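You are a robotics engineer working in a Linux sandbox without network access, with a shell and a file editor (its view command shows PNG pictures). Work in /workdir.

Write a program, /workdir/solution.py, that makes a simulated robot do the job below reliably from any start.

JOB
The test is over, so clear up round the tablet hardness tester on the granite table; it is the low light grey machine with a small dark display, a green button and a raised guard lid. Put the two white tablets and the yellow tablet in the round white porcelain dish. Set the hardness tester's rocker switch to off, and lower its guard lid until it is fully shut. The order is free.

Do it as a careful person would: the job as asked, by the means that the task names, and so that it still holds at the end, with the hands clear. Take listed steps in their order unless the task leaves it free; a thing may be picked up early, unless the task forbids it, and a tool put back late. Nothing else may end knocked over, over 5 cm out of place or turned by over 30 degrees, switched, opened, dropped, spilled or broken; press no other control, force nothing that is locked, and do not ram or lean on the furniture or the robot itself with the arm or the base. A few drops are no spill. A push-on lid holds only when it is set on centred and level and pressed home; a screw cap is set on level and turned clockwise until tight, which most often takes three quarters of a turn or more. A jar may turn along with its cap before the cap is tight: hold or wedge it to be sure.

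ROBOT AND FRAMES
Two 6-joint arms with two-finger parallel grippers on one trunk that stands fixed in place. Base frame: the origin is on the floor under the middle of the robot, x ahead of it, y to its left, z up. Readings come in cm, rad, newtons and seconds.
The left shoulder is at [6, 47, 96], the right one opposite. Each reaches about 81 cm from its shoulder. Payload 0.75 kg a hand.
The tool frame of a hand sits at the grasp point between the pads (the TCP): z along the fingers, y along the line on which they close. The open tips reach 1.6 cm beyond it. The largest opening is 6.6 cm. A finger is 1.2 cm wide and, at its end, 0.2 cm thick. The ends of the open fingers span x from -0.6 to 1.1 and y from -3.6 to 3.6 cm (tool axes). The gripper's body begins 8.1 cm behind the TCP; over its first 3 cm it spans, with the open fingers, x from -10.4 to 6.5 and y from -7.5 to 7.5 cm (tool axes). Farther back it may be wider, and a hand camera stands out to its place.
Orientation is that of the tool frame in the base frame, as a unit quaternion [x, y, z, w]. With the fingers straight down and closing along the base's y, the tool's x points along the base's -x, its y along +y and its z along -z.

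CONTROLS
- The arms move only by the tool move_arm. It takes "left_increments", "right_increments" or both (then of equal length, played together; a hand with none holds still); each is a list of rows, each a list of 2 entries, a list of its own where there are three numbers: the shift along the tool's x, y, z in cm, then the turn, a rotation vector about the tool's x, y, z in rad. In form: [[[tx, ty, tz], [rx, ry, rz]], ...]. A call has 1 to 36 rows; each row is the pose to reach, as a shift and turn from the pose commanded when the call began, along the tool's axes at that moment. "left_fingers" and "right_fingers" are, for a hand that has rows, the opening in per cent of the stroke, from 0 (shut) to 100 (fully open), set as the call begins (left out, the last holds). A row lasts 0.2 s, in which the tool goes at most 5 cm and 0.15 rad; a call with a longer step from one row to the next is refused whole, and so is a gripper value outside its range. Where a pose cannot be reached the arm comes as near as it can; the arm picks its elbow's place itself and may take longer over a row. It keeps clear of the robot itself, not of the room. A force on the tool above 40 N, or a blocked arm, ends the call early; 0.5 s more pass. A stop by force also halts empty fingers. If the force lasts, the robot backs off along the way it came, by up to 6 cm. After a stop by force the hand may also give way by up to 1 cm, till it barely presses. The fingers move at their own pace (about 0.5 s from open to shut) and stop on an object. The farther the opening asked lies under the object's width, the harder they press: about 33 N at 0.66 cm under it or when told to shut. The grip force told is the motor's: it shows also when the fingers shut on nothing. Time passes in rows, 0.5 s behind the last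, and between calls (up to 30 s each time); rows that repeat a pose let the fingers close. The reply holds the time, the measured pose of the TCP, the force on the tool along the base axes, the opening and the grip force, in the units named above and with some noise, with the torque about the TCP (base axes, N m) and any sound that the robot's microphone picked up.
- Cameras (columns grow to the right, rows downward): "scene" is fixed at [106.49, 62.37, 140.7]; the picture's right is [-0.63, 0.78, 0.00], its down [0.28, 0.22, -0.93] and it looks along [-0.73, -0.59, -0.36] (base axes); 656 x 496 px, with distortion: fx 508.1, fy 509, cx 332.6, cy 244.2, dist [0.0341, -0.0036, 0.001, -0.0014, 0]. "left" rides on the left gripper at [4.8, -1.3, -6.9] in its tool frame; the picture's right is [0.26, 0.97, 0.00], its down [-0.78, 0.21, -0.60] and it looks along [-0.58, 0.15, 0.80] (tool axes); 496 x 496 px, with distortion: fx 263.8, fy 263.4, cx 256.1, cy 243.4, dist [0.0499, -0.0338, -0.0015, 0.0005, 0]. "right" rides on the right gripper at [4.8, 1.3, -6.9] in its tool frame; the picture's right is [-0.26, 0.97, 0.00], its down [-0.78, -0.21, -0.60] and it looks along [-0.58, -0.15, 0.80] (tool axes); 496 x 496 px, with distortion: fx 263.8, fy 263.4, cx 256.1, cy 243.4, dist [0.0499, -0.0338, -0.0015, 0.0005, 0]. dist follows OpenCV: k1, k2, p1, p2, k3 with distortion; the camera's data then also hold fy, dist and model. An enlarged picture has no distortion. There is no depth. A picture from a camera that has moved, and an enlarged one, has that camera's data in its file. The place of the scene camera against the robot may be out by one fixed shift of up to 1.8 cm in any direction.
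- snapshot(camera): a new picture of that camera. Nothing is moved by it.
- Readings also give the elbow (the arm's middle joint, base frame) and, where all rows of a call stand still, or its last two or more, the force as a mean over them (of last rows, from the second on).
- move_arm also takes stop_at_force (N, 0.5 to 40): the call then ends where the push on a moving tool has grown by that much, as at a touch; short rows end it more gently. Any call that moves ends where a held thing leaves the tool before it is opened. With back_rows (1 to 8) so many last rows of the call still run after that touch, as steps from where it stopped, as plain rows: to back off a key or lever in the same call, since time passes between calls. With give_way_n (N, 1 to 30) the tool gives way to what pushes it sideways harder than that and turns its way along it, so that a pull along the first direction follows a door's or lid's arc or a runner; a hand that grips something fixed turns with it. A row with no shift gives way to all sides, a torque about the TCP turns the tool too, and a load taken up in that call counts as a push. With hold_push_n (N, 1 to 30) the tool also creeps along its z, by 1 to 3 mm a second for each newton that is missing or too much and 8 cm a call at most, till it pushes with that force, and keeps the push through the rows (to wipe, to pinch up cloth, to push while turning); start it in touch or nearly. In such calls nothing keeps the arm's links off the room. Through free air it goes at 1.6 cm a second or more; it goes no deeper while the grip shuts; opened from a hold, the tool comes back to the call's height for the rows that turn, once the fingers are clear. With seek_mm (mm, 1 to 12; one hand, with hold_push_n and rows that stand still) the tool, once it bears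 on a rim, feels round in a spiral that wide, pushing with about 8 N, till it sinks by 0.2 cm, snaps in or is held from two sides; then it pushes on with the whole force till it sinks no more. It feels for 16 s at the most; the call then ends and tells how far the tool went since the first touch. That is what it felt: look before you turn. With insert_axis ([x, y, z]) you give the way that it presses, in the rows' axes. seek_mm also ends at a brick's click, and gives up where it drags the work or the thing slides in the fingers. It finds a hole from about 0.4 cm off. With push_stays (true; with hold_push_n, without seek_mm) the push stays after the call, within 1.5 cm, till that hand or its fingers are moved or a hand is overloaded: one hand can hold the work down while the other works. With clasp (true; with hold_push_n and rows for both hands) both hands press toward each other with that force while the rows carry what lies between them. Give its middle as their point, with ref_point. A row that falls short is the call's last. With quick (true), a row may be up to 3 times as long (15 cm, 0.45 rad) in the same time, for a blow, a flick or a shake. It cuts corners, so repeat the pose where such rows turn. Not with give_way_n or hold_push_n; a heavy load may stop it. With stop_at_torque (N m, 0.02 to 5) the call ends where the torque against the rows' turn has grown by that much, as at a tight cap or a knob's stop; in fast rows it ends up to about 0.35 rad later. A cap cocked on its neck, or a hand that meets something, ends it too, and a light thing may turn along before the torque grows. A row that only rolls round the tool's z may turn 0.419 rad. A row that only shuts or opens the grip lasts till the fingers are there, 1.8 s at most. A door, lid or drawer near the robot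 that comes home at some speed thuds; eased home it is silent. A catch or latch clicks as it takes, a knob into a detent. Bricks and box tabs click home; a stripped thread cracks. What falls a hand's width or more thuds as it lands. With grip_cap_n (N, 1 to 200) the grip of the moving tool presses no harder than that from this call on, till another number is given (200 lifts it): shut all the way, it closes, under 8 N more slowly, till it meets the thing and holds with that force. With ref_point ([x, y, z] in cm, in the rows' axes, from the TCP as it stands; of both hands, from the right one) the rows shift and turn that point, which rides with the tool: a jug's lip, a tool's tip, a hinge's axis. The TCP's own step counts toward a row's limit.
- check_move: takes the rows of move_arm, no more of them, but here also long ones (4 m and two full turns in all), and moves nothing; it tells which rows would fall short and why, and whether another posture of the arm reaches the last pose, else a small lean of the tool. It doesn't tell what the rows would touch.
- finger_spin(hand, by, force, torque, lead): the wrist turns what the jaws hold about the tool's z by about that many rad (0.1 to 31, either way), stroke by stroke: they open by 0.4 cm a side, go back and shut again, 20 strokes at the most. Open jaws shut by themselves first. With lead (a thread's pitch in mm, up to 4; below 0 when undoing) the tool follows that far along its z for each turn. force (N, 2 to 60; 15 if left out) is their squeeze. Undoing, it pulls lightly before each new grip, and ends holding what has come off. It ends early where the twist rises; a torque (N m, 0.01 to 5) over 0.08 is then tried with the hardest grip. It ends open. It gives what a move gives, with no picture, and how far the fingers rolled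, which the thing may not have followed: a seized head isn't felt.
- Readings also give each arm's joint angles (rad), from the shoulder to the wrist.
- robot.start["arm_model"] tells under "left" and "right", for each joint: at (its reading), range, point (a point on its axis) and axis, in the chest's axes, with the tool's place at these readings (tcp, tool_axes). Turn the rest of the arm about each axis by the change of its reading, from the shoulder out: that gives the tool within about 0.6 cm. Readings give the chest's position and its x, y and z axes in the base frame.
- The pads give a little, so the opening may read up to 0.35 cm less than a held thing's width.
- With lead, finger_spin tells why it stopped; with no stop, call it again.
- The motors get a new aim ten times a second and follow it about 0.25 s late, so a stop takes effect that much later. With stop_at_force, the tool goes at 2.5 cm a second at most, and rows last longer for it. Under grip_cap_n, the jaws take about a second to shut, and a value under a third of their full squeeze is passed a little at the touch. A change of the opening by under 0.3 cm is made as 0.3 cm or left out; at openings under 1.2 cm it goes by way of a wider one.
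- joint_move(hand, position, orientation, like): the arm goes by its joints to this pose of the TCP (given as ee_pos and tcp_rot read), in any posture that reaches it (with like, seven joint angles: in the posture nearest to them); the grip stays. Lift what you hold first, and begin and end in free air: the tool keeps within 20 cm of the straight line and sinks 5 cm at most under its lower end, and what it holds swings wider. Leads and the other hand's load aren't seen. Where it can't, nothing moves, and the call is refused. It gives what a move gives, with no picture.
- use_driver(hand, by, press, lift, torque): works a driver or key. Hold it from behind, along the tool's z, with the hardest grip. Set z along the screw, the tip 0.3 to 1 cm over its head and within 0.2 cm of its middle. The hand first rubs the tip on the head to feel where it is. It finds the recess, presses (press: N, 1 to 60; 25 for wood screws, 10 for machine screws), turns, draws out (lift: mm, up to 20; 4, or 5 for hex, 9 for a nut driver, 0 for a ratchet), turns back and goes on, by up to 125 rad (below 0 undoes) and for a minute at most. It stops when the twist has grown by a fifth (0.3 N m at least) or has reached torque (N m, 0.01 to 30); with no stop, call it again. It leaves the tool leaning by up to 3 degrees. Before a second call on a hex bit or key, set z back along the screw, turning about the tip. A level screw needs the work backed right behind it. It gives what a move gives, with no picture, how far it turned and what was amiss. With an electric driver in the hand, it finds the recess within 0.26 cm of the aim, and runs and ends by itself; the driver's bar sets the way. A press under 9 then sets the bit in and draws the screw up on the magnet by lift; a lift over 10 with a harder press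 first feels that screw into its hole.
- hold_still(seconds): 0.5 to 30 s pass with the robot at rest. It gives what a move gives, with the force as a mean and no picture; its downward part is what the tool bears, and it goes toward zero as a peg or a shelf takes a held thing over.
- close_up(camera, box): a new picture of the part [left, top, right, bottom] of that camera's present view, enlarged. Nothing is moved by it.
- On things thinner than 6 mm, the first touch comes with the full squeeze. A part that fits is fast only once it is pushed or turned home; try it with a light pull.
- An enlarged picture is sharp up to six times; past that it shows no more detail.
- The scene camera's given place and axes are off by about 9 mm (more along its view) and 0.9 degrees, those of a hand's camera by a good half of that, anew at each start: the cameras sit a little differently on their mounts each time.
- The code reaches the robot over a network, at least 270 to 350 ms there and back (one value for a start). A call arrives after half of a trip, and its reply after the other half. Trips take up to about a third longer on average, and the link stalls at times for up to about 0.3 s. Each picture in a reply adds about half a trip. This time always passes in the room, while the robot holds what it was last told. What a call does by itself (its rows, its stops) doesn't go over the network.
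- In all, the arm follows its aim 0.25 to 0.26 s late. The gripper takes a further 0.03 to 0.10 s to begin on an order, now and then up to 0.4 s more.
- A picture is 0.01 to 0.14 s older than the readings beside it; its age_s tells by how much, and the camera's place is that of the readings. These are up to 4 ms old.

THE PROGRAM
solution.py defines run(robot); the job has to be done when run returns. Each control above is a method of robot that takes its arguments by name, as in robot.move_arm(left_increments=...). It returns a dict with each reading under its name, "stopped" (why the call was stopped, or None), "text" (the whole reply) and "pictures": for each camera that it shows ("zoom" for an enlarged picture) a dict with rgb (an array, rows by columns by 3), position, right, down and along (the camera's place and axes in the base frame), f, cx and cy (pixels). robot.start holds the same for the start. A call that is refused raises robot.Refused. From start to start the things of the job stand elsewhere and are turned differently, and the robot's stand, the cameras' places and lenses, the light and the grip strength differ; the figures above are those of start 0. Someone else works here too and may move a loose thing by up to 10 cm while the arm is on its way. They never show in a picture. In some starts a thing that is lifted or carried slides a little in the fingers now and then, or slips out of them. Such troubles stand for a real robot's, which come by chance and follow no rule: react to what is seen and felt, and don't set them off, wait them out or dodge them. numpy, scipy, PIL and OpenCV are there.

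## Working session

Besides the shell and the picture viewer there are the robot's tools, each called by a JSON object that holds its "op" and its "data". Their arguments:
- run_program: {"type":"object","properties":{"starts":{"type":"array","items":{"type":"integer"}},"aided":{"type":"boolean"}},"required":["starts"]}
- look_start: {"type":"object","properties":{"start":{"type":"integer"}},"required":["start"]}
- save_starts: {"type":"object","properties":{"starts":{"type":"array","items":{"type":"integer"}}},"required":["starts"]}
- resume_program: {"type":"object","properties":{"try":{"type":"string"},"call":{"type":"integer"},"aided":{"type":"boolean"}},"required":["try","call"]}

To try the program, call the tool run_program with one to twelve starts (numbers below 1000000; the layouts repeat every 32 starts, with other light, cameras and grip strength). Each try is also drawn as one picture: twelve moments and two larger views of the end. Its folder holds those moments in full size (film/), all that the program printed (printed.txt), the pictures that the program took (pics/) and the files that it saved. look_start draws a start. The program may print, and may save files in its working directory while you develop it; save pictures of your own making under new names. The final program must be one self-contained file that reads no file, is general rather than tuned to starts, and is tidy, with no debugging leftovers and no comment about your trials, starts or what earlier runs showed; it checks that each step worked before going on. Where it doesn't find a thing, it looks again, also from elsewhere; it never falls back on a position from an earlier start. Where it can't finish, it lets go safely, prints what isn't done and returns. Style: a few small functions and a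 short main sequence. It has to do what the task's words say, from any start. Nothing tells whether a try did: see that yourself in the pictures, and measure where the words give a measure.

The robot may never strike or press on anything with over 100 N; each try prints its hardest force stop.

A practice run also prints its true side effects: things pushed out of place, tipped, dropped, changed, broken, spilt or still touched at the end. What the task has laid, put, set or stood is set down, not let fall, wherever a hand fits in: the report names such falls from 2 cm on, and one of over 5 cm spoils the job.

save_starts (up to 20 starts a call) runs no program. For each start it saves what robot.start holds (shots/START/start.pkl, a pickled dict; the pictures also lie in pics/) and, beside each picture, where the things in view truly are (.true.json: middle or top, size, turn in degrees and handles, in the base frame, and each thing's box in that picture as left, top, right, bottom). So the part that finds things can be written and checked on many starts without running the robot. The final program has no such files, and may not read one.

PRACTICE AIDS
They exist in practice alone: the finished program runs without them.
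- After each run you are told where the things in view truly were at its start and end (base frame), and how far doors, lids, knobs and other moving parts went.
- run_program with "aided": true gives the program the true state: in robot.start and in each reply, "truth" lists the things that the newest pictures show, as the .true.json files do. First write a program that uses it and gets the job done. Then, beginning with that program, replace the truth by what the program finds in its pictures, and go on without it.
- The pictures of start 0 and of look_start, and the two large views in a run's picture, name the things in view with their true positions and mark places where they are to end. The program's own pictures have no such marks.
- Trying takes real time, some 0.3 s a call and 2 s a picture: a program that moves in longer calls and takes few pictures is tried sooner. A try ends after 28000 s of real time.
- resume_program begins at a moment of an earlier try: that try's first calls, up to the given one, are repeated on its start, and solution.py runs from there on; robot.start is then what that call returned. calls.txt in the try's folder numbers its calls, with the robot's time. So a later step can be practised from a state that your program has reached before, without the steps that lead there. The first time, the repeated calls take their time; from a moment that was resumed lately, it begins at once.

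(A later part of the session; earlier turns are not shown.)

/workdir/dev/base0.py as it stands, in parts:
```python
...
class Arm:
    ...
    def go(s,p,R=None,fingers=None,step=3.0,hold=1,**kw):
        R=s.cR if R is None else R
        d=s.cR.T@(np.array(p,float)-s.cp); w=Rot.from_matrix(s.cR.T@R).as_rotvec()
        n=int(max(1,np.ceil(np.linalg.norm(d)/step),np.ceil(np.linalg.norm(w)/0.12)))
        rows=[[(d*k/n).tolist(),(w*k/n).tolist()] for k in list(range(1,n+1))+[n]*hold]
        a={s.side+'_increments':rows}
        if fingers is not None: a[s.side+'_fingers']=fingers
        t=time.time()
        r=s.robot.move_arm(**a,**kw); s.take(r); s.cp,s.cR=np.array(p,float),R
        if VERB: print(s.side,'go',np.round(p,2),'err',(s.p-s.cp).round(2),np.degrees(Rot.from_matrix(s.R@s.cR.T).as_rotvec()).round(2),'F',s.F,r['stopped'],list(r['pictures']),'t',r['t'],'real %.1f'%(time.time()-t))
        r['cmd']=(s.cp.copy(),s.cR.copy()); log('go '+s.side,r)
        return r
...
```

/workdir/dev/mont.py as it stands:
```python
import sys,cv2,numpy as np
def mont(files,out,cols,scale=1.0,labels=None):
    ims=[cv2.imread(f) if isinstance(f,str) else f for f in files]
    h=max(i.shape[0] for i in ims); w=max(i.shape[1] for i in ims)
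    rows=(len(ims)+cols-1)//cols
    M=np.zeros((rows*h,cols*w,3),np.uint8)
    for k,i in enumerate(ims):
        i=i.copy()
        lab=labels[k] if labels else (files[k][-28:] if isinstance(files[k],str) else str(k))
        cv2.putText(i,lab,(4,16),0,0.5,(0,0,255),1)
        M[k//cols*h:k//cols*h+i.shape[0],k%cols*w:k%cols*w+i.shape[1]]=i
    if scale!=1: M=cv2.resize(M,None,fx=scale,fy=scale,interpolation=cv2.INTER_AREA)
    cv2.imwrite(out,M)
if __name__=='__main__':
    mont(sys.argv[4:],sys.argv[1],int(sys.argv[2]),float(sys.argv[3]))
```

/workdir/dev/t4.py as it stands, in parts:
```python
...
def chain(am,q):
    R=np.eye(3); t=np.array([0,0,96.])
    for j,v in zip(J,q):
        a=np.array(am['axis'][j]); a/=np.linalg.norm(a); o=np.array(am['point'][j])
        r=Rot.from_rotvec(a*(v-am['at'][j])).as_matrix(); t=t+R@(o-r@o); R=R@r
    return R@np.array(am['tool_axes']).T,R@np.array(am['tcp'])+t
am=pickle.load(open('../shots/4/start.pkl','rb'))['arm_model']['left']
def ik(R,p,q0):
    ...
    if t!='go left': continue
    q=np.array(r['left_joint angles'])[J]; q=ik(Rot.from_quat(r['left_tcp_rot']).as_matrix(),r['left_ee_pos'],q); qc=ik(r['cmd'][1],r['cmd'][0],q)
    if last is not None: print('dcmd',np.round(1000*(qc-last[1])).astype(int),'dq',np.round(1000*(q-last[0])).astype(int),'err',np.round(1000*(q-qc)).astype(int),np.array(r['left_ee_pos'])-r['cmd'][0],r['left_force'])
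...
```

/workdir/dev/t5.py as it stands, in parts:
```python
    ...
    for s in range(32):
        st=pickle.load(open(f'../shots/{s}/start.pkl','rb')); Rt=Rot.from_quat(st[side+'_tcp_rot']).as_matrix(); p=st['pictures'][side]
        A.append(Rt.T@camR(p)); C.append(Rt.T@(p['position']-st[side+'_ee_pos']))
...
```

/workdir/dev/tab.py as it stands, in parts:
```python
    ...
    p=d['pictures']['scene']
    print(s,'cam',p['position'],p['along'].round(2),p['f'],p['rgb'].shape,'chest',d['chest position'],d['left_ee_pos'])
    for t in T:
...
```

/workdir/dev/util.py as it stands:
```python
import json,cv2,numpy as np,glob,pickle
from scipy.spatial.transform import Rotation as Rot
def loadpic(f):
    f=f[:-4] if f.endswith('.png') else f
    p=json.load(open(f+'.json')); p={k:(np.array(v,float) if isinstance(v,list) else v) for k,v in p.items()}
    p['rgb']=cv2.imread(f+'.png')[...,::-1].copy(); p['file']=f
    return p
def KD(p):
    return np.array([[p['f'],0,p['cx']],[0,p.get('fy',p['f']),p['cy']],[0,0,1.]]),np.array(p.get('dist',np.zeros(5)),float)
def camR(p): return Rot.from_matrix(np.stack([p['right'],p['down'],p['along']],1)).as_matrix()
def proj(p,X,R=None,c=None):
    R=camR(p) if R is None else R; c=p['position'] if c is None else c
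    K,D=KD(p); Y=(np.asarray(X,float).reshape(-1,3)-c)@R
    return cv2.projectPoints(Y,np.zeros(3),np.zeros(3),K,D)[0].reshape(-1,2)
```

View /workdir/dev/m0.png

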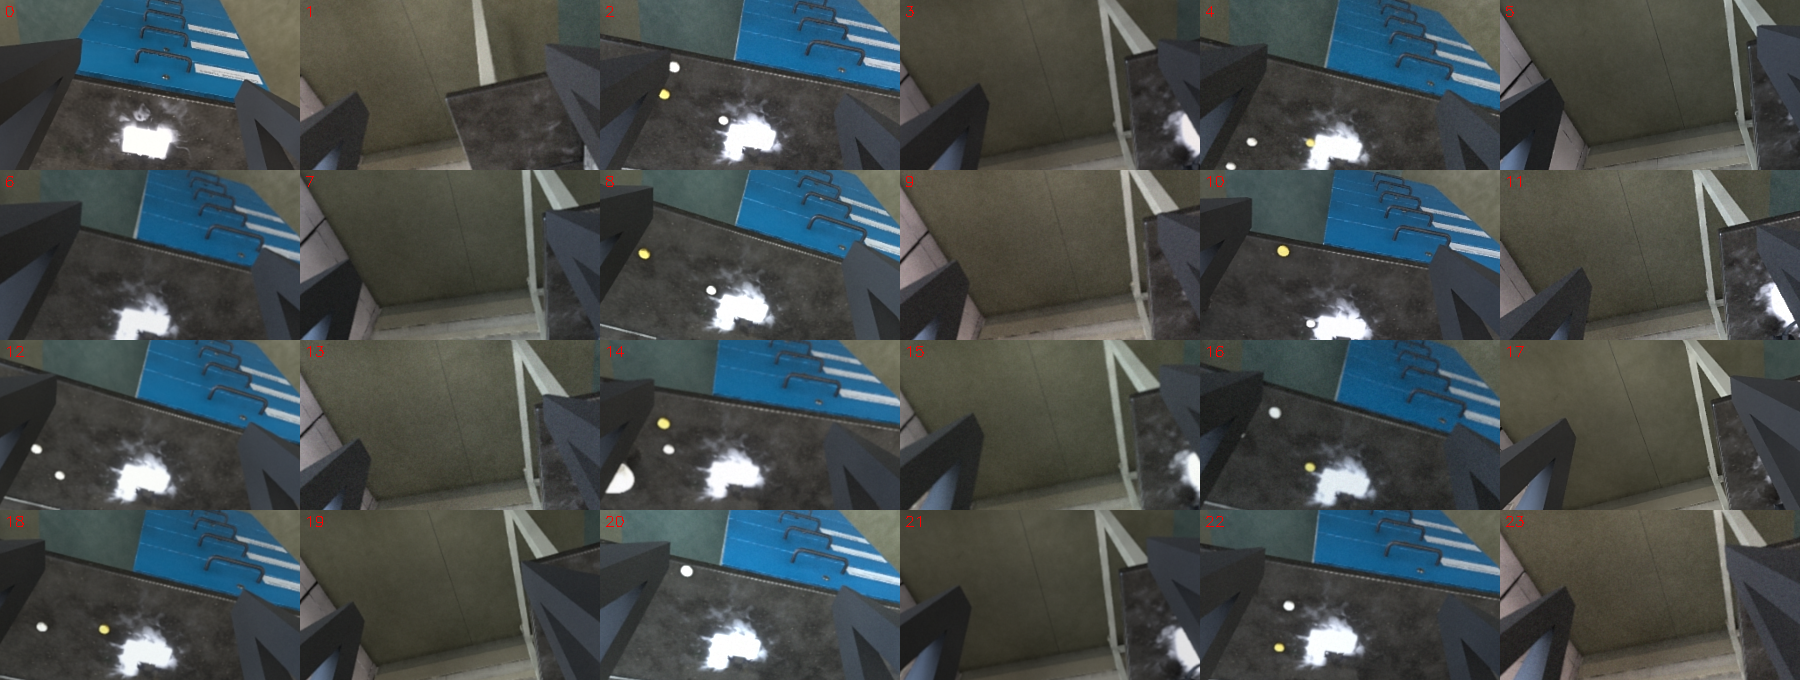

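```bash
mkdir -p /workdir/dev/src && cd /workdir/dev && cat > t6.py <<'E'
from util import *
from mont import mont
from scipy.optimize import least_squares
np.set_printoptions(suppress=True,precision=3,linewidth=170)
Rm=Rot.from_matrix([[-0.256,-0.775,-0.577],[0.967,-0.206,-0.153],[0,-0.597,0.802]]).as_matrix(); cm=np.array([4.8,1.29,-6.9])
P={k:loadpic(f'../runs/006_start4/pics/{k}_zoom') for k in ['015','016','020']}
obs=[('015',-1,6.61,(277.5,247.5),(262.5,250),(341,360),(310,495),(0,396)),
('016',1,6.61,(237.5,164),(261,157.5),(239,307.5),(344,495),(495,189)),
('020',-1,1.63,(111,222.5),(95,225),(149,324),(139,495),(0,316)),
('020',1,1.63,(312.5,174),(332.5,170),None,None,(496,229))]
def f(z,show=False):
    c=cm+z[:3]; R=Rm@Rot.from_rotvec(z[3:6]).as_matrix(); xa,xb,th,s1,s2,s3,w0,zb,s4=z[6:]; out=[]
    for k,s,w,a,cc,b,e2,e3 in obs:
        pr=lambda X:proj(P[k],np.array(X)*[1,s,1]+[0,s*(w/2+w0),0],R,c)[0]
        def line(p,q,m): d=(q-p)/np.linalg.norm(q-p); return [(m-p)@[d[1],-d[0]]]
        out+=[pr([xa,0,1.6])-a,pr([xa,th,1.6])-cc,line(pr([xa,th,1.6]),pr([xa+s2,th+s3,.6]),np.array(e3))]
        if b: out+=[pr([xb,0,zb])-b,line(pr([xb,0,zb]),pr([xb-s1,s4,.6]),np.array(e2))]
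    return np.r_[np.concatenate(out),z[:3]/.5,z[3:6]/.01,(xa+xb)/.01,(zb-1.6)/.1,w0/.1,s4/.1]
r=least_squares(f,np.r_[np.zeros(6),.6,-.6,.2,.2,.2,.3,0,1.6,0]); print(r.x); print(r.fun)
E
python3 t6.py
```

```text
[-0.547 -0.342  0.82   0.003  0.023 -0.005  0.501 -0.501  0.131  0.324  0.211  0.381 -0.004  1.613  0.088]
[-0.434 -0.251 -3.185  1.351 -4.825 -0.125  1.17  -1.163 -0.625  1.013 -2.199  2.446  1.264  0.081 -0.917 -2.702  2.432 -1.506  2.514 -0.328 15.567  0.601 -0.432 -2.759
  3.59   0.162  0.388  0.28   3.048 -1.093 -0.684  1.64   0.34   2.282 -0.477  0.011  0.127 -0.039  0.88 ]
```

```bash
cd /workdir/dev && cat > src/a_core.py <<'E'
"""Clear up round the tablet hardness tester: lid shut, switch off, three tablets in the dish.

Lengths are in cm. A pose is a 4 x 4 matrix in the robot's base frame.
"""
from itertools import product

import cv2
import numpy as np
from scipy.ndimage import gaussian_filter, map_coordinates, maximum_filter
from scipy.optimize import least_squares
from scipy.spatial import ConvexHull
from scipy.spatial.transform import Rotation

TABLE_Z = 87.0
TIP = 1.6  # the fingertips lie this far beyond the TCP
STROKE = 6.6
JOINTS = [0, 1, 3, 4, 5, 6]  # entry 2 of the joint readings is a dummy
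FRICTION = np.array([4, 15, 7, 1.5, 3, 2]) * 1e-3  # rad by which each joint trails its aim
OFFSET_SPREAD = np.radians([2, 0.5, 0.5, 4, 3, 2])  # usual error of each joint's reading
WRIST_REACH = 58.5


class Trouble(Exception):
    """A step of the job cannot go on."""


# ---------------------------------------------------------------- geometry

def frame(position=(0, 0, 0), turn=(0, 0, 0)):
    """The pose with this origin and this rotation vector."""
    pose = np.eye(4)
    pose[:3, :3] = cv2.Rodrigues(np.array(turn, float))[0]
    pose[:3, 3] = position
    return pose


def turn_of(pose):
    return Rotation.from_matrix(pose[:3, :3]).as_rotvec()


def carry(pose, points):
    return np.asarray(points, float) @ pose[:3, :3].T + pose[:3, 3]


def between(first, second):
    """The second pose as seen from the first."""
    return np.linalg.inv(first) @ second


def shifted(pose, shift):
    return frame(shift) @ pose


def tool_pose(tips, heading, lean):
    """Fingertips at a point, pointing down but leaning by `lean` degrees toward `heading`."""
    heading, lean = np.radians([heading, lean])
    return frame(tips, (0, 0, heading)) @ frame(turn=(0, np.pi - lean, 0)) @ frame((0, 0, -TIP))


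# ---------------------------------------------------------------- pictures

class View:
    """A picture of a hand's camera, with the arm's joint angles at that moment."""

    def __init__(self, picture, arm):
        self.arm = arm
        self.rgb = np.asarray(picture["rgb"], float)
        self.grey = gaussian_filter(self.rgb.mean(axis=2), 0.7)
        self.focal = np.array([picture["f"], picture.get("fy", picture["f"])])
        self.centre = np.array([picture["cx"], picture["cy"]])
        self.dist = np.array(picture.get("dist", np.zeros(5)), float)
        self.q = arm.solve(camera_reading(picture) @ np.linalg.inv(arm.mount_read), arm.q)

    @property
    def pose(self):
        return self.arm.forward(self.q + self.arm.offsets) @ self.arm.mount

    def pixels(self, points, model=None):
        """Where points show. They are in the base frame, or in a model posed in the camera's."""
        points = carry(np.linalg.inv(self.pose) if model is None else model, points)
        x, y = np.moveaxis(np.clip(points[..., :2] / np.maximum(points[..., 2:], 1e-3), -1.3, 1.3), -1, 0)
        k1, k2, p1, p2, k3 = self.dist
        r = x * x + y * y
        gain = 1 + r * (k1 + r * (k2 + r * k3)) + 2 * (p1 * y + p2 * x)
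        return np.stack([x * gain + p2 * r, y * gain + p1 * r], axis=-1) * self.focal + self.centre

    def at_height(self, pixel, height):
        """The point of that height which a pixel shows."""
        ray = cv2.undistortPoints(((pixel - self.centre) / self.focal).reshape(1, 1, 2), np.eye(3), self.dist)
        pose = self.pose
        ray = pose[:3, :3] @ np.append(ray, 1)
        return pose[:3, 3] + ray * (height - pose[2, 3]) / min(ray[2], -1e-3)

    def shade(self, pixels):
        """Brightness at pixels; NaN outside the picture."""
        return map_coordinates(self.grey, [pixels[..., 1], pixels[..., 0]], order=1, cval=np.nan)


def camera_reading(picture):
    axes = np.column_stack([picture["right"], picture["down"], picture["along"]])
    return frame(picture["position"], Rotation.from_matrix(axes).as_rotvec())


def outline(corners, step, margin=0.0):
    """Short edges along a chain of corners. As seen, the bright side is on an edge's left."""
    edges = []
    for start, end in zip(np.array(corners[:-1], float), np.array(corners[1:], float)):
        length = np.linalg.norm(end - start)
        along = (end - start) / length
        for s in np.linspace(margin, length - margin, max(2, int(length / step))):
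            edges.append([start + (s - 0.02) * along, start + (s + 0.02) * along])
    return np.array(edges)


def edge_lines(view, edges, model):
    """The middle pixel of each edge and the direction toward its bright side."""
    ends = view.pixels(edges, model)
    along = ends[..., 1, :] - ends[..., 0, :]
    along /= np.linalg.norm(along, axis=-1, keepdims=True) + 1e-9
    return ends.mean(axis=-2), along[..., ::-1] * [1, -1]


def match_edges(view, edges, model, reach):
    """For each edge the nearby pixel where dark turns bright, its normal, and whether there is one."""
    middle, normal = edge_lines(view, edges, model)
    steps = np.arange(-reach, reach + 0.01, 0.25)
    line = middle[:, None] + steps[:, None] * normal[:, None]
    rise = np.nan_to_num(view.shade(line + normal[:, None]) - view.shade(line - normal[:, None]))
    peak = rise.max(axis=1, keepdims=True)
    weight = np.maximum(rise - 0.8 * peak, 0) * (abs(steps - steps[rise.argmax(axis=1), None]) < 2) + 1e-9
    found = (peak[:, 0] > 8) & (rise[:, [0, -1]].max(axis=1) < peak[:, 0])
    return middle + normal * (weight @ steps / weight.sum(axis=1))[:, None], normal, found


def fit_outline(view, edges, model, reaches, turn=0.0, shift=1.0):
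    """Move a model, posed in the camera's frame, onto the picture's edges.

    `turn` and `shift` say how far it is expected to be off. Returns the pose and which edges were met.
    """
    def moved(x):
        return model @ frame(x[:3] * shift, x[3:] * turn)

    def misses(x):
        return ((view.pixels(edges.mean(axis=1), moved(x)) - seen) * normal).sum(axis=1) * found

    def cost(x):
        miss = misses(x) * 4 / reach
        return np.append(np.sign(miss) * np.sqrt(np.log1p(miss ** 2)), 0.3 * x)

    x = np.zeros(6)
    for reach in reaches:
        seen, normal, found = match_edges(view, edges, moved(x), reach)
        x = least_squares(cost, x, max_nfev=15).x
    return moved(x), found & (abs(misses(x)) < 0.4 * reach)


# ---------------------------------------------------------------- the arms

class Arm:
    """One arm, moved by its true pose: the joints' reading errors and friction are allowed for."""

    def __init__(self, robot, side):
        self.robot, self.side = robot, side
        model = robot.start["arm_model"][side]
        chest = frame(robot.start["chest position"])
        chest[:3, :3] = np.transpose(robot.start["chest axes"])
        axes = np.array(model["axis"])[JOINTS] @ chest[:3, :3].T
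        self.axes = axes / np.linalg.norm(axes, axis=1, keepdims=True)
        self.points = carry(chest, np.array(model["point"])[JOINTS])
        self.rest = np.array(model["at"])[JOINTS]
        self.limits = np.array(model["range"])[JOINTS]
        self.rest_pose = chest @ frame(model["tcp"], Rotation.from_matrix(np.transpose(model["tool_axes"])).as_rotvec())
        self.wrist = carry(np.linalg.inv(self.rest_pose), self.points[4])
        self.mount_read = between(self.rest_pose, camera_reading(robot.start["pictures"][side]))
        self.mount = self.mount_read.copy()
        self.offsets = np.zeros(6)
        self.read(robot.start)
        self.aim, self.bias, self.heading = self.q, np.zeros(6), np.zeros(6)

    def links(self, q):
        poses = [np.eye(4)]
        for axis, point, angle in zip(self.axes, self.points, q - self.rest):
            poses.append(poses[-1] @ frame(point, axis * angle) @ frame(-point))
        return poses

    def forward(self, q):
        return self.links(q)[-1] @ self.rest_pose

    def solve(self, pose, q):
        """The joint angles for a pose, in the posture nearest to q."""
        for _ in range(30):
            links = self.links(q)
            tool = links[-1] @ self.rest_pose
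            error = np.append(pose[:3, 3] - tool[:3, 3], 20 * turn_of(pose @ np.linalg.inv(tool)))
            if abs(error).max() < 1e-3:
                break
            axes = np.array([link[:3, :3] @ axis for link, axis in zip(links, self.axes)])
            arms = tool[:3, 3] - [carry(link, point) for link, point in zip(links, self.points)]
            slope = np.hstack([np.cross(axes, arms), 20 * axes])
            step = np.linalg.solve(slope @ slope.T + 0.1 * np.eye(6), slope @ error)
            q = q + step / max(1, abs(step).max() / 0.3)
        return q

    def reaches(self, pose):
        return np.linalg.norm(carry(pose, self.wrist) - self.points[1]) <= WRIST_REACH

    def bearing(self, point):
        """The direction, in degrees, in which a point lies from the shoulder."""
        return np.degrees(np.arctan2(point[1] - self.points[1][1], point[0] - self.points[1][0]))

    def read(self, reply):
        pose = frame(reply[self.side + "_ee_pos"], Rotation.from_quat(reply[self.side + "_tcp_rot"]).as_rotvec())
        self.q = self.solve(pose, np.array(reply[self.side + "_joint angles"])[JOINTS])
        self.width = reply[self.side + "_width"]
        self.force = np.array(reply[self.side + "_force"])

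    @property
    def pose(self):
        return self.forward(self.q + self.offsets)

    @property
    def tips(self):
        return carry(self.pose, (0, 0, TIP))

    def rows(self, aims):
        """Rows for move_arm that lead through these joint aims."""
        origin, last, rows = self.forward(self.aim), self.aim, []
        for aim in aims:
            step = between(self.forward(last), self.forward(aim))
            parts = int(max(np.linalg.norm(step[:3, 3]) / 4.5, np.linalg.norm(turn_of(step)) / 0.135)) + 1
            for q in np.linspace(last, aim, parts + 1)[1:]:
                row = between(origin, self.forward(q))
                rows.append([row[:3, 3].tolist(), turn_of(row).tolist()])
            last = aim
        return rows

    def send(self, aims, opening=None, **options):
        """Play joint aims. Returns False if the call was stopped."""
        options[self.side + "_increments"] = self.rows(aims)
        if opening is not None:
            options[self.side + "_fingers"] = min(100.0, 100 * opening / STROKE)
        reply = self.robot.move_arm(**options)
        self.read(reply)
        if reply["stopped"]:
            self.aim, self.bias, self.heading = self.q, np.zeros(6), np.zeros(6)
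            return False
        self.aim = aims[-1]
        return True

    def move(self, target, step=3.0, free=True, **options):
        """Go straight to a pose. In free air, what is missing at the end is learnt for the next move."""
        start, q, aims = self.pose, self.q, []
        shift, turn = target[:3, 3] - start[:3, 3], turn_of(between(start, target))
        count = min(int(max(np.linalg.norm(shift) / step, np.linalg.norm(turn) / 0.1)) + 1, 24)
        for share in np.arange(1, count + 1) / count:
            pose = shifted(start @ frame(turn=share * turn), share * shift)
            last, q = q, self.solve(pose, q + self.offsets) - self.offsets
            self.heading = np.where(abs(q - last) > 0.002 / count, np.sign(q - last), self.heading)
            aims.append(q + self.bias + FRICTION * self.heading)
        done = self.send(aims + aims[-1:], **options)
        if done and free:
            self.bias = self.bias + np.clip(q - self.q, -0.03, 0.03)
        return done

    def settle(self, target, tolerance=0.12, **options):
        """Go to a pose and correct until the hand is there."""
        for _ in range(6):
            if not self.move(target, **options):
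                return False
            if np.linalg.norm(self.pose[:3, 3] - target[:3, 3]) < tolerance:
                return True
        return False

    def grip(self, opening, **options):
        return self.send([self.aim] * 2, opening, **options)

    def look(self):
        return View(self.robot.snapshot(camera=self.side)["pictures"][self.side], self)

    def look_closely(self, point, radius):
        """An enlarged view of the ball with this radius round a point."""
        camera = self.pose @ self.mount
        picture = self.robot.start["pictures"][self.side]
        local = carry(np.linalg.inv(camera), point)
        size = picture["rgb"].shape[0]
        half = np.clip(picture["f"] * radius / local[2], size / 12, size / 2)
        middle = np.clip(picture["f"] * local[:2] / local[2] + [picture["cx"], picture["cy"]], half, size - half)
        box = np.append(middle - half, middle + half).round().astype(int).tolist()
        return View(self.robot.close_up(camera=self.side, box=box)["pictures"]["zoom"], self)


E
cat > src/b_tester.py <<'E'
# ---------------------------------------------------------------- the tester
# Its frame has the base's axes when it faces the robot, and its origin in the middle of the sloping panel.

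PANEL_Z = TABLE_Z + 5.54
PANEL = frame(turn=(0, -np.arctan2(6, 7), 0))  # x up the slope, y to the left, z out of the panel
SWITCH = np.array([0.4, -10.0, 0.0])  # on the panel
BUTTON = np.array([0.2, -5.45, 0.2])
DISPLAY = np.array([0.0, 0.48, 0.0])


def rectangle(middle, half_x, half_y):
    return carry(PANEL, middle + np.array([[1, 1, 0], [1, -1, 0], [-1, -1, 0], [-1, 1, 0], [1, 1, 0]]) * [half_x, half_y, 0])


CONTROL_EDGES = np.vstack([outline(rectangle(SWITCH, 1.75, 1.2), 0.4, 0.3),
                           outline(rectangle(BUTTON, 0.8, 0.77), 0.5, 0.4),
                           outline(rectangle(DISPLAY, 1.35, 3.24), 0.4, 0.8)])
PANEL_EDGES = np.vstack([CONTROL_EDGES, outline(rectangle(np.zeros(3), 4.21, 12.18)[::-1], 0.7, 0.3)])


def panel_guesses(view):
    """Poses of the tester, in the camera's frame, that put a dark switch and display beside a green spot."""
    green = view.rgb[..., 1] - view.rgb[..., [0, 2]].max(axis=2) > 22
    _, _, sizes, middles = cv2.connectedComponentsWithStats(green.astype(np.uint8))
    dark = carry(PANEL, [SWITCH + (x, y, 0) for x in (-1.3, 0, 1.3) for y in (-0.7, 0.7)]
                 + [DISPLAY + (x, y, 0) for x in (-0.9, 0.9) for y in (-2.6, 0, 2.6)])
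    light = carry(PANEL, [(x, y, 0) for x in (-2.6, 2.8) for y in (-10, -5, 0, 3)]
                  + [(x, y, 0) for x in (-0.5, 1) for y in (-11.7, -8.1, -3.4, 4.4)])
    button, camera, guesses = carry(PANEL, BUTTON), np.linalg.inv(view.pose), []
    for pixel in middles[1:][sizes[1:, 4] > 15]:
        seen = carry(camera, view.at_height(pixel, PANEL_Z + button[2]))
        for yaw, scale in product(np.radians(np.arange(-36, 37, 3)), np.arange(0.8, 1.25, 0.04)):
            model = camera @ frame(turn=(0, 0, yaw))
            model[:3, 3] = seen * scale - model[:3, :3] @ button
            score = np.nan_to_num(view.shade(view.pixels(light, model))).mean() \
                - np.nan_to_num(view.shade(view.pixels(dark, model)), nan=255).mean()
            guesses.append((score, model))
    return [model for score, model in sorted(guesses, key=lambda guess: -guess[0])[:3] if score > 50]


def find_panel(view):
    """The tester's pose in the camera's frame, or None."""
    for model in panel_guesses(view):
        pixels_per_cm = view.focal[0] / np.linalg.norm(model[:3, 3])
        model, _ = fit_outline(view, CONTROL_EDGES, model, [0.6 * pixels_per_cm, 3], turn=0.03)
        model, met = fit_outline(view, PANEL_EDGES, model, [0.6 * pixels_per_cm, 4, 2.5, 2], turn=0.1)
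        if met[:len(CONTROL_EDGES)].mean() > 0.7 and met[len(CONTROL_EDGES):].mean() > 0.35:
            return model
    return None


def calibrate_joints(arm, sightings):
    """Find the joints' reading errors that make all views of the panel agree. Returns the tester's pose."""
    def tester(x):
        return frame((x[6], x[7], PANEL_Z), (0, 0, x[8]))

    def cost(x):
        arm.offsets = x[:6]
        errors = [between(tester(x), view.pose @ model) for view, model in sightings]
        return np.concatenate([np.append(e[:3, 3] / 0.1, turn_of(e) / 0.006) for e in errors] + [x[:6] / OFFSET_SPREAD])

    view, model = sightings[-1]
    start = np.concatenate([arm.offsets, (view.pose @ model)[:2, 3], [0]])
    x = least_squares(cost, start, loss="soft_l1", f_scale=2).x
    arm.offsets = x[:6]
    return tester(x)


E
cat > src/z_dev.py <<'E'


# ---- development only
import pickle, time
np.set_printoptions(suppress=True, precision=2, linewidth=170)
LOG=[]
class Spy:
    def __init__(s,robot): s._r=robot; s.start=robot.start; s.Refused=robot.Refused; s.n=0; s.last=robot.start
    def __getattr__(s,name):
        f=getattr(s._r,name)
        def g(**kw):
            r=f(**kw); s.n+=1; s.last=r
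            LOG.append(dict(n=s.n,call=name,kw=kw,reply={k:(v if k!='pictures' else {c:{a:b for a,b in p.items() if a!='rgb'} for c,p in v.items()}) for k,v in r.items()}))
            if r.get('stopped') or 'sound' in r['text'] or 'short' in r['text']: print('   #%d'%s.n,r.get('stopped'),[l for l in r['text'].split('\n') if not l.startswith(('left_','right_','chest','t:','left j','right j'))])
            return r
        return g
_send=Arm.send
def send(s,aims,opening=None,**o):
    q0=s.q; d=_send(s,aims,opening,**o)
    LOG[-1].update(side=s.side,aim=aims[-1],q=s.q,q0=q0,heading=s.heading,bias=s.bias,tips=s.tips,offsets=s.offsets,mount=s.mount)
    return d
Arm.send=send
_view=View.__init__
def view_init(s,p,arm):
    _view(s,p,arm); s.n=len(LOG)
    if LOG: LOG[-1].update(side=arm.side,q=s.q,offsets=arm.offsets,mount=arm.mount,cam=s.pose)
View.__init__=view_init
def truth(robot,name):
    r=robot.last if robot.last.get('truth') else robot.start
    return [t for t in r['truth'] if name in t['name']]
def devrun(f):
    def run(robot):
        try: f(Spy(robot))
        finally: pickle.dump(LOG,open('log.pkl','wb'))
    return run
E
cat > t7.py <<'E'
from util import *
import time
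exec(open('src/a_core.py').read()+open('src/b_tester.py').read())
np.set_printoptions(suppress=True, precision=2, linewidth=170)
class Rb: pass
for run,s in [('005_start3',3),('005_start12',12),('006_start4',4)]:
    rb=Rb(); rb.start=pickle.load(open(f'../shots/{s}/start.pkl','rb')); arm=Arm(rb,'right'); S=[]
    for f in sorted(glob.glob(f'../runs/{run}/pics/*_right.png')):
        t=time.time(); v=View(loadpic(f),arm); m=find_panel(v)
        print(f[-14:],None if m is None else ((v.pose@m)[:3,3],np.degrees(turn_of(v.pose@m))),'%.1f'%(time.time()-t))
        if m is not None: S.append((v,m))
    if not S: continue
    T=calibrate_joints(arm,S); print(T[:3,3],np.degrees(turn_of(T)),np.degrees(arm.offsets))
    for v,m in S: e=between(T,v.pose@m); print('   ',e[:3,3],np.degrees(turn_of(e)))
E
python3 t7.py
```

```text
/000_right.png None 0.0
/001_right.png None 0.0
/003_right.png (array([45.34, -6.18, 92.31]), array([ 0.67,  5.46, -1.42])) 0.1
/006_right.png (array([46.4 , -6.4 , 92.45]), array([ 0.23,  4.68, -2.34])) 0.1
/008_right.png (array([46.89, -7.48, 91.6 ]), array([-0.  ,  4.43, -4.44])) 0.1
/010_right.png (array([46.75, -6.26, 92.78]), array([ 0.73,  4.44, -2.52])) 0.1
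/013_right.png (array([46.81, -6.92, 91.85]), array([ 0.87,  4.53, -3.95])) 0.1
/015_right.png (array([46.36, -6.41, 92.44]), array([ 0.04,  4.04, -2.5 ])) 0.1
/017_right.png (array([46.57, -6.67, 92.12]), array([ 0.4 ,  4.41, -3.64])) 0.1
/020_right.png (array([45.67, -6.48, 92.02]), array([-0.08,  4.42, -1.83])) 0.1
/022_right.png (array([45.93, -7.36, 90.76]), array([ 0.58,  4.51, -4.23])) 0.1
[49.05 -6.28 92.54] [ 0.   0.  -1.7] [ 0.    1.01 -0.54 -3.84 -2.9  -1.44]
    [ 0.07 -0.02  0.49] [-0.04  1.21  0.27]
    [0.07 0.07 0.05] [-0.17  0.23 -0.06]
    [-0.09 -0.02 -0.04] [-0.12  0.06  0.  ]
    [ 0.23 -0.03  0.06] [-0.06  0.03 -0.07]
    [ 0.05 -0.18 -0.08] [-0.06 -0.21  0.04]
    [0.03 0.08 0.06] [-0.34 -0.42 -0.16]
    [-0.08  0.09  0.01] [-0.16 -0.07 -0.02]
    [-0.03  0.01  0.03] [-0.34 -0.   -0.07]
    [-0.3  -0.03 -0.27] [-0.25 -0.15  0.08]
/000_right.png None 0.0
/001_right.png None 0.0
/003_right.png (array([ 53.19, -12.1 ,  93.3 ]), array([-7.97, -0.99, -3.86])) 0.1
/006_right.png (array([ 52.95, -11.17,  92.9 ]), array([-3.64, -2.74,  1.7 ])) 0.1
/008_right.png (array([ 52.66, -10.19,  93.14]), array([-3.65, -2.89,  3.09])) 0.1
/010_right.png (array([ 53.11, -11.19,  92.55]), array([-3.61, -2.2 ,  1.87])) 0.1
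/013_right.png (array([ 52.91, -10.92,  92.35]), array([-4.14, -2.61,  3.05])) 0.1
/015_right.png (array([ 52.87, -11.14,  92.87]), array([-3.62, -2.54,  1.7 ])) 0.1
/018_right.png (array([ 52.61, -10.86,  92.82]), array([-3.77, -2.46,  2.48])) 0.1
/020_right.png (array([ 53.49, -11.75,  92.97]), array([-3.97, -1.49,  0.62])) 0.1
/023_right.png (array([ 53.61, -11.32,  93.27]), array([-4.  , -3.42,  1.85])) 0.1
[51.76 -9.16 92.54] [0.   0.   1.18] [-0.    0.26 -0.46  4.3  -0.73  1.36]
    [-0.34 -0.1   0.59] [-4.67  1.39 -4.55]
    [-0.02  0.02  0.08] [ 0.01 -0.52  0.16]
    [-0.09 -0.01 -0.07] [ 0.05 -0.16 -0.13]
    [ 0.38 -0.03  0.03] [ 0.21 -0.28  0.31]
    [ 0.31 -0.06 -0.15] [ 0.11 -0.19  0.13]
    [-0.08  0.06  0.07] [ 0.04 -0.35  0.18]
    [-0.19  0.04  0.01] [ 0.12 -0.12  0.05]
    [ 0.13  0.03 -0.02] [-0.43  0.82 -0.05]
    [ 0.02  0.04 -0.26] [ 0.05 -0.11  0.09]
/000_right.png None 0.0
/004_right.png None 0.1
/007_right.png None 0.1
/014_right.png (array([46.89, -5.13, 93.27]), array([ 1.38,  2.65, -0.31])) 0.1
/019_right.png None 0.0
[48.21 -5.55 92.54] [ 0.    0.   -0.71] [ 0.    0.72  0.31 -2.87 -1.76  0.04]
    [0.   0.   0.03] [-0.01  0.06 -0.  ]
```

```bash
cd /workdir/dev && cat > e4.py <<'E'
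def easy(arm,tips,heading,lean):
    while not arm.reaches(tool_pose(tips,heading,lean)) and lean<80: lean+=2
    return tool_pose(tips,heading,lean)
@devrun
def run(robot):
    L,R=Arm(robot,'left'),Arm(robot,'right')
    homeR=R.pose
    R.move(tool_pose((32,-22,114),10,22)); v=R.look(); m=find_panel(v); T=(v.pose@m)[:3,3]; print('coarse',T)
    def cal(arm,T,views):
        S=[]
        for off,h,l in views:
            arm.move(easy(arm,T+off,h,l)); v=arm.look(); m=find_panel(v); print(arm.side,v.n,m is not None)
            if m is not None: S.append((v,m))
        T=calibrate_joints(arm,S); print(T[:3,3],np.degrees(arm.offsets)); return T
    T=cal(R,T,[((-11,-1,11),12,0),((-9,-3,9),30,25),((-12,-3,7),10,10),((-12,-5,13),20,15)])
    R.look_closely(carry(T,carry(PANEL,SWITCH)),2.5)
    R.move(easy(R,T[:3,3]+(-2,-25,15),70,45)); R.look()
    R.move(easy(R,T[:3,3]+(6,-22,12),85,55)); R.look()
    R.move(homeR)
    T=T[:3,3]
    L.move(tool_pose((33,22,114),-35,20))
    T=cal(L,T,[((-13,16,12),-50,30),((-12,12,9),-50,15),((-15,11,10),-40,25)])
    L.move(tool_pose((36,22,112),-35,20))
    for p,h,l in [((52,22,108),-20,10),((52,38,108),-12,10),((58,32,106),-15,22)]:
        L.move(easy(L,p,h,l)); L.look()
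    for t in truth(robot,'tablet')+truth(robot,'dish'):
        c=np.array(t['centre']); big='dish' in t['name']
        L.move(easy(L,c+(0,0,14),L.bearing(c),15))
        L.move(easy(L,c+(-1,0,9 if big else 5),L.bearing(c),10)); L.look_closely(c,6 if big else 2)
        L.move(easy(L,c+(0,0,14),L.bearing(c),15))
E
cat src/a_core.py src/b_tester.py src/z_dev.py e4.py > ../solution.py; python3 -m py_compile ../solution.py
```

```text
(no output)
```

{"op": "run_program", "data": {"starts": [0,1,18,6], "aided": true}}

```text
start 0: the program ran to its end; ended at 71 s after 46 calls; force stops 0; side effects: none; picture: runs/007_start0/film.png
truly, at the start (base frame, cm): tablet middle [63.3, 21.5, 87.3], turned 173.0 degrees; evaporating dish middle [61.0, 8.0, 88.6], turned -78.0 degrees; tablet middle [51.6, 24.2, 87.3], turned -111.0 degrees; tablet middle [52.9, 30.5, 87.3], turned 100.0 degrees; hardness tester power switch middle [52.6, -30.0, 93.0], turned to 7.0 degrees (shut -7.0, open 7.0); hardness tester guard lid middle [64.4, -18.9, 107.1], turned to 59.7 degrees (shut 0.0, open 100.0); hardness tester test button middle [52.5, -25.5, 92.8], slid to -0.0 (shut 0.0, open 0.2); hardness tester jaw middle [62.0, -21.8, 96.8], slid to 0.0 (shut 0.0, open 4.0)
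truly, at the end (base frame, cm): tablet middle [63.3, 21.5, 87.3], turned 173.0 degrees; evaporating dish middle [61.0, 8.0, 88.6], turned -78.0 degrees; tablet middle [51.6, 24.2, 87.3], turned -111.0 degrees; tablet middle [52.9, 30.5, 87.3], turned 100.0 degrees; hardness tester power switch middle [52.6, -30.0, 93.0], turned to 7.0 degrees (shut -7.0, open 7.0); hardness tester guard lid middle [64.4, -18.9, 107.1], turned to 59.7 degrees (shut 0.0, open 100.0); screw cap middle [78.8, -2.0, 96.5], turned -97.0 degrees; lab spoon middle [77.0, 14.5, 87.2], turned -92.0 degrees; sample jar middle [78.8, -2.0, 92.0], turned -97.0 degrees; centrifuge tube middle [79.5, 29.7, 93.4], turned -87.0 degrees; measuring cylinder middle [78.5, -14.0, 97.0], turned -86.0 degrees; hardness tester jaw middle [62.0, -21.8, 96.8], slid to 0.0 (shut 0.0, open 4.0); hardness tester middle [60.0, -20.0, 93.2], turned -90.0 degrees; tent sign middle [88.4, 13.5, 89.6], turned -90.0 degrees; centrifuge tube middle [79.5, 33.9, 93.4], turned -92.0 degrees; measuring cylinder middle [87.0, -9.5, 97.0], turned -95.0 degrees
truly, parts that move: hardness tester power switch turns from -7 (shut) to 7 (open) degrees: 7 at the start, 7 to 7 on the way, 7 at the end; hardness tester guard lid turns from 0 (shut) to 100 (open) degrees: 59.7 at the start, 59.7 to 59.7 on the way, 59.7 at the end; hardness tester test button slides from 0 (shut) to 2 (open) mm: -0 at the start, -0 to -0 on the way, -0 at the end; hardness tester jaw slides from 0 (shut) to 40 (open) mm: 0 at the start, 0 to 0 on the way, 0 at the end; tapped density tester stop button slides from 0 (shut) to 2 (open) mm: -0 at the start, -0 to -0 on the way, -0 at the end; tapped density tester long run button slides from 0 (shut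) to 2 (open) mm: -0 at the start, -0 to -0 on the way, -0 at the end; centrifuge speed knob turns from 0 (shut) to 210 (open) degrees: 0 at the start, 0 to 0 on the way, 0 at the end; blue pedestal top drawer slides from 0 (shut) to 400 (open) mm: 0 at the start, 0 to 0 on the way, 0 at the end
coarse [ 51.05 -21.34  91.79]
right 4 True
right 6 True
right 8 True
right 10 True
[ 52.86 -20.62  92.54] [-0.    0.34  0.01 -1.05 -1.79  0.12]
left 19 False
left 21 False
left 23 True
[ 54.67 -19.33  92.54] [ 0.   -0.51 -0.27 -0.65 -0.29 -0.05]

start 1: the program ran to its end; ended at 69 s after 46 calls; force stops 0; side effects: none; picture: runs/007_start1/film.png
truly, at the start (base frame, cm): tablet middle [45.9, 37.5, 87.3], turned -65.0 degrees; evaporating dish middle [52.8, 26.9, 88.6], turned -95.0 degrees; tablet middle [54.7, 46.1, 87.3], turned -167.0 degrees; tablet middle [51.3, 36.0, 87.3], turned 116.0 degrees; hardness tester power switch middle [47.6, -15.0, 93.0], turned to 7.0 degrees (shut -7.0, open 7.0); hardness tester guard lid middle [59.4, -3.9, 107.1], turned to 59.7 degrees (shut 0.0, open 100.0)
truly, at the end (base frame, cm): tablet middle [45.9, 37.5, 87.3], turned -65.0 degrees; evaporating dish middle [52.8, 26.9, 88.6], turned -95.0 degrees; tablet middle [54.7, 46.1, 87.3], turned -167.0 degrees; tablet middle [51.3, 36.0, 87.3], turned 116.0 degrees; hardness tester power switch middle [47.6, -15.0, 93.0], turned to 7.0 degrees (shut -7.0, open 7.0); hardness tester guard lid middle [59.4, -3.9, 107.1], turned to 59.7 degrees (shut 0.0, open 100.0); lab spoon middle [72.0, 29.5, 87.2], turned -92.0 degrees; screw cap middle [73.8, 13.0, 96.5], turned -97.0 degrees; sample jar middle [73.8, 13.0, 92.0], turned -97.0 degrees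; centrifuge tube middle [74.5, 44.7, 93.4], turned -87.0 degrees; centrifuge tube middle [74.5, 48.9, 93.4], turned -92.0 degrees; tent sign middle [83.4, 28.5, 89.6], turned -90.0 degrees; tube rack middle [74.5, 51.0, 90.0], turned -90.0 degrees; hardness tester jaw middle [57.0, -6.8, 96.8], slid to 0.0 (shut 0.0, open 4.0); hardness tester middle [55.0, -5.0, 93.2], turned -90.0 degrees; measuring cylinder middle [73.5, 1.0, 97.0], turned -86.0 degrees
truly, parts that move: hardness tester power switch turns from -7 (shut) to 7 (open) degrees: 7 at the start, 7 to 7 on the way, 7 at the end; hardness tester guard lid turns from 0 (shut) to 100 (open) degrees: 59.7 at the start, 59.7 to 59.7 on the way, 59.7 at the end; hardness tester jaw slides from 0 (shut) to 40 (open) mm: 0 at the start, 0 to 0 on the way, 0 at the end; hardness tester test button slides from 0 (shut) to 2 (open) mm: -0 at the start, -0 to -0 on the way, -0 at the end; tapped density tester stop button slides from 0 (shut) to 2 (open) mm: -0 at the start, -0 to -0 on the way, -0 at the end; tapped density tester long run button slides from 0 (shut) to 2 (open) mm: -0 at the start, -0 to -0 on the way, -0 at the end; sieve shaker power switch turns from -7 (shut) to 7 (open) degrees: -7 at the start, -7 to -7 on the way, -7 at the end; sieve shaker timer knob turns from 0 (shut) to 240 (open) degrees: 0 at the start, 0 to 0 on the way, 0 at the end
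coarse [48.39 -5.14 92.66]
right 4 False
right 6 True
right 8 True
right 10 True
[47.03 -4.16 92.54] [-0.   -0.36 -0.22  1.98  0.52 -0.77]
left 19 False
left 21 True
left 23 True
[48.68 -4.33 92.54] [ 0.   -0.37 -0.31 -0.16 -0.47 -0.28]

start 18: the program crashed; ended at 3 s after 2 calls; force stops 0; side effects: none; picture: runs/007_start18/film.png
truly, at the start (base frame, cm): tablet middle [54.5, 39.3, 87.3], turned 16.0 degrees; evaporating dish middle [57.5, 17.4, 88.6], turned 37.0 degrees; tablet middle [59.7, 30.2, 87.3], turned 9.0 degrees; tablet middle [65.4, 42.7, 87.3], turned -23.0 degrees; hardness tester power switch middle [52.6, -20.0, 93.0], turned to 7.0 degrees (shut -7.0, open 7.0); hardness tester guard lid middle [64.4, -8.9, 107.1], turned to 59.7 degrees (shut 0.0, open 100.0)
truly, at the end (base frame, cm): tablet middle [54.5, 39.3, 87.3], turned 16.0 degrees; evaporating dish middle [57.5, 17.4, 88.6], turned 37.0 degrees; tablet middle [59.7, 30.2, 87.3], turned 9.0 degrees; tablet middle [65.4, 42.7, 87.3], turned -23.0 degrees; hardness tester power switch middle [52.6, -20.0, 93.0], turned to 7.0 degrees (shut -7.0, open 7.0); hardness tester guard lid middle [64.4, -8.9, 107.1], turned to 59.7 degrees (shut 0.0, open 100.0); hardness tester test button middle [52.5, -15.5, 92.8], slid to -0.0 (shut 0.0, open 0.2); hardness tester jaw middle [62.0, -11.8, 96.8], slid to 0.0 (shut 0.0, open 4.0); hardness tester middle [60.0, -10.0, 93.2], turned -90.0 degrees
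truly, parts that move: hardness tester power switch turns from -7 (shut) to 7 (open) degrees: 7 at the start, 7 to 7 on the way, 7 at the end; hardness tester guard lid turns from 0 (shut) to 100 (open) degrees: 59.7 at the start, 59.7 to 59.7 on the way, 59.7 at the end; hardness tester jaw slides from 0 (shut) to 40 (open) mm: 0 at the start, 0 to 0 on the way, 0 at the end; hardness tester test button slides from 0 (shut) to 2 (open) mm: -0 at the start, -0 to -0 on the way, -0 at the end
Traceback (most recent call last):
  File "solution.py", line 392, in run
    try: f(Spy(robot))
         ~^^^^^^^^^^^^
  File "solution.py", line 402, in run
    R.move(tool_pose((32,-22,114),10,22)); v=R.look(); m=find_panel(v); T=(v.pose@m)[:3,3]; print('coarse',T)
                                                                           ~~~~~~^~
ValueError: matmul: Input operand 1 does not have enough dimensions (has 0, gufunc core with signature (n?,k),(k,m?)->(n?,m?) requires 1)

start 6: the program ran to its end; ended at 69 s after 46 calls; force stops 0; side effects: none; picture: runs/007_start6/film.png
truly, at the start (base frame, cm): tablet middle [57.3, 32.3, 87.3], turned -61.0 degrees; evaporating dish middle [66.0, 24.2, 88.6], turned 83.0 degrees; tablet middle [62.2, 36.5, 87.3], turned 14.0 degrees; tablet middle [47.0, 27.9, 87.3], turned -45.0 degrees; hardness tester power switch middle [47.6, -15.0, 93.0], turned to 7.0 degrees (shut -7.0, open 7.0); hardness tester guard lid middle [59.4, -3.9, 107.1], turned to 59.7 degrees (shut 0.0, open 100.0)
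truly, at the end (base frame, cm): tablet middle [57.3, 32.3, 87.3], turned -61.0 degrees; evaporating dish middle [66.0, 24.2, 88.6], turned 83.0 degrees; tablet middle [62.2, 36.5, 87.3], turned 14.0 degrees; tablet middle [47.0, 27.9, 87.3], turned -45.0 degrees; hardness tester power switch middle [47.6, -15.0, 93.0], turned to 7.0 degrees (shut -7.0, open 7.0); hardness tester guard lid middle [59.4, -3.9, 107.1], turned to 59.7 degrees (shut 0.0, open 100.0); screw cap middle [73.8, 13.0, 96.5], turned -97.0 degrees; lab spoon middle [72.0, 29.5, 87.2], turned -92.0 degrees; sample jar middle [73.8, 13.0, 92.0], turned -97.0 degrees; tent sign middle [83.4, 28.5, 89.6], turned -90.0 degrees; centrifuge tube middle [74.5, 44.7, 93.4], turned -87.0 degrees; sieve shaker timer knob middle [88.9, 27.5, 97.0], turned to 0.0 degrees (shut 0.0, open 240.0); sieve shaker amplitude knob middle [88.9, 17.2, 97.2], turned to 0.0 degrees (shut 0.0, open 180.0); centrifuge tube middle [74.5, 48.9, 93.4], turned -92.0 degrees; sieve shaker power switch middle [89.6, 37.8, 97.2], turned to -7.0 degrees (shut -7.0, open 7.0); measuring cylinder middle [73.5, 1.0, 97.0], turned -86.0 degrees
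truly, parts that move: hardness tester power switch turns from -7 (shut) to 7 (open) degrees: 7 at the start, 7 to 7 on the way, 7 at the end; hardness tester guard lid turns from 0 (shut) to 100 (open) degrees: 59.7 at the start, 59.7 to 59.7 on the way, 59.7 at the end; hardness tester jaw slides from 0 (shut) to 40 (open) mm: 0 at the start, 0 to 0 on the way, 0 at the end; hardness tester test button slides from 0 (shut) to 2 (open) mm: -0 at the start, -0 to -0 on the way, -0 at the end; tapped density tester stop button slides from 0 (shut) to 2 (open) mm: -0 at the start, -0 to -0 on the way, -0 at the end; tapped density tester long run button slides from 0 (shut) to 2 (open) mm: -0 at the start, -0 to -0 on the way, -0 at the end; tapped density tester on button slides from 0 (shut) to 2 (open) mm: -0 at the start, -0 to -0 on the way, -0 at the end; sieve shaker power switch turns from -7 (shut) to 7 (open) degrees: -7 at the start, -7 to -7 on the way, -7 at the end
coarse [47.45 -4.   93.96]
right 4 True
right 6 True
right 8 True
right 10 True
[47.48 -5.58 92.54] [-0.    0.4   0.24 -1.51  1.46 -1.46]
left 19 False
left 21 False
left 23 True
[45.89 -6.05 92.54] [ 0.   -0.32 -0.24  3.68 -0.98  0.38]
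```

```bash
cd /workdir && L(){ ls runs/007_start$1/pics/*_$2.png | sed -n "$3"; }; python3 dev/mont.py dev/m0.png 4 0.8 $(L 18 right 2p) $(L 1 right 3p) $(L 0 right 7,8p) $(L 0 left 2,4p) $(L 1 right 8p) $(L 6 left 2,4p) $(L 1 left 2p); python3 dev/mont.py dev/m1.png 5 0.7 $(L 0 zoom 1,5p) $(L 6 zoom 1,5p) $(L 1 left 5,7p) $(L 6 left 5,6p)
```

```text
(no output)
```

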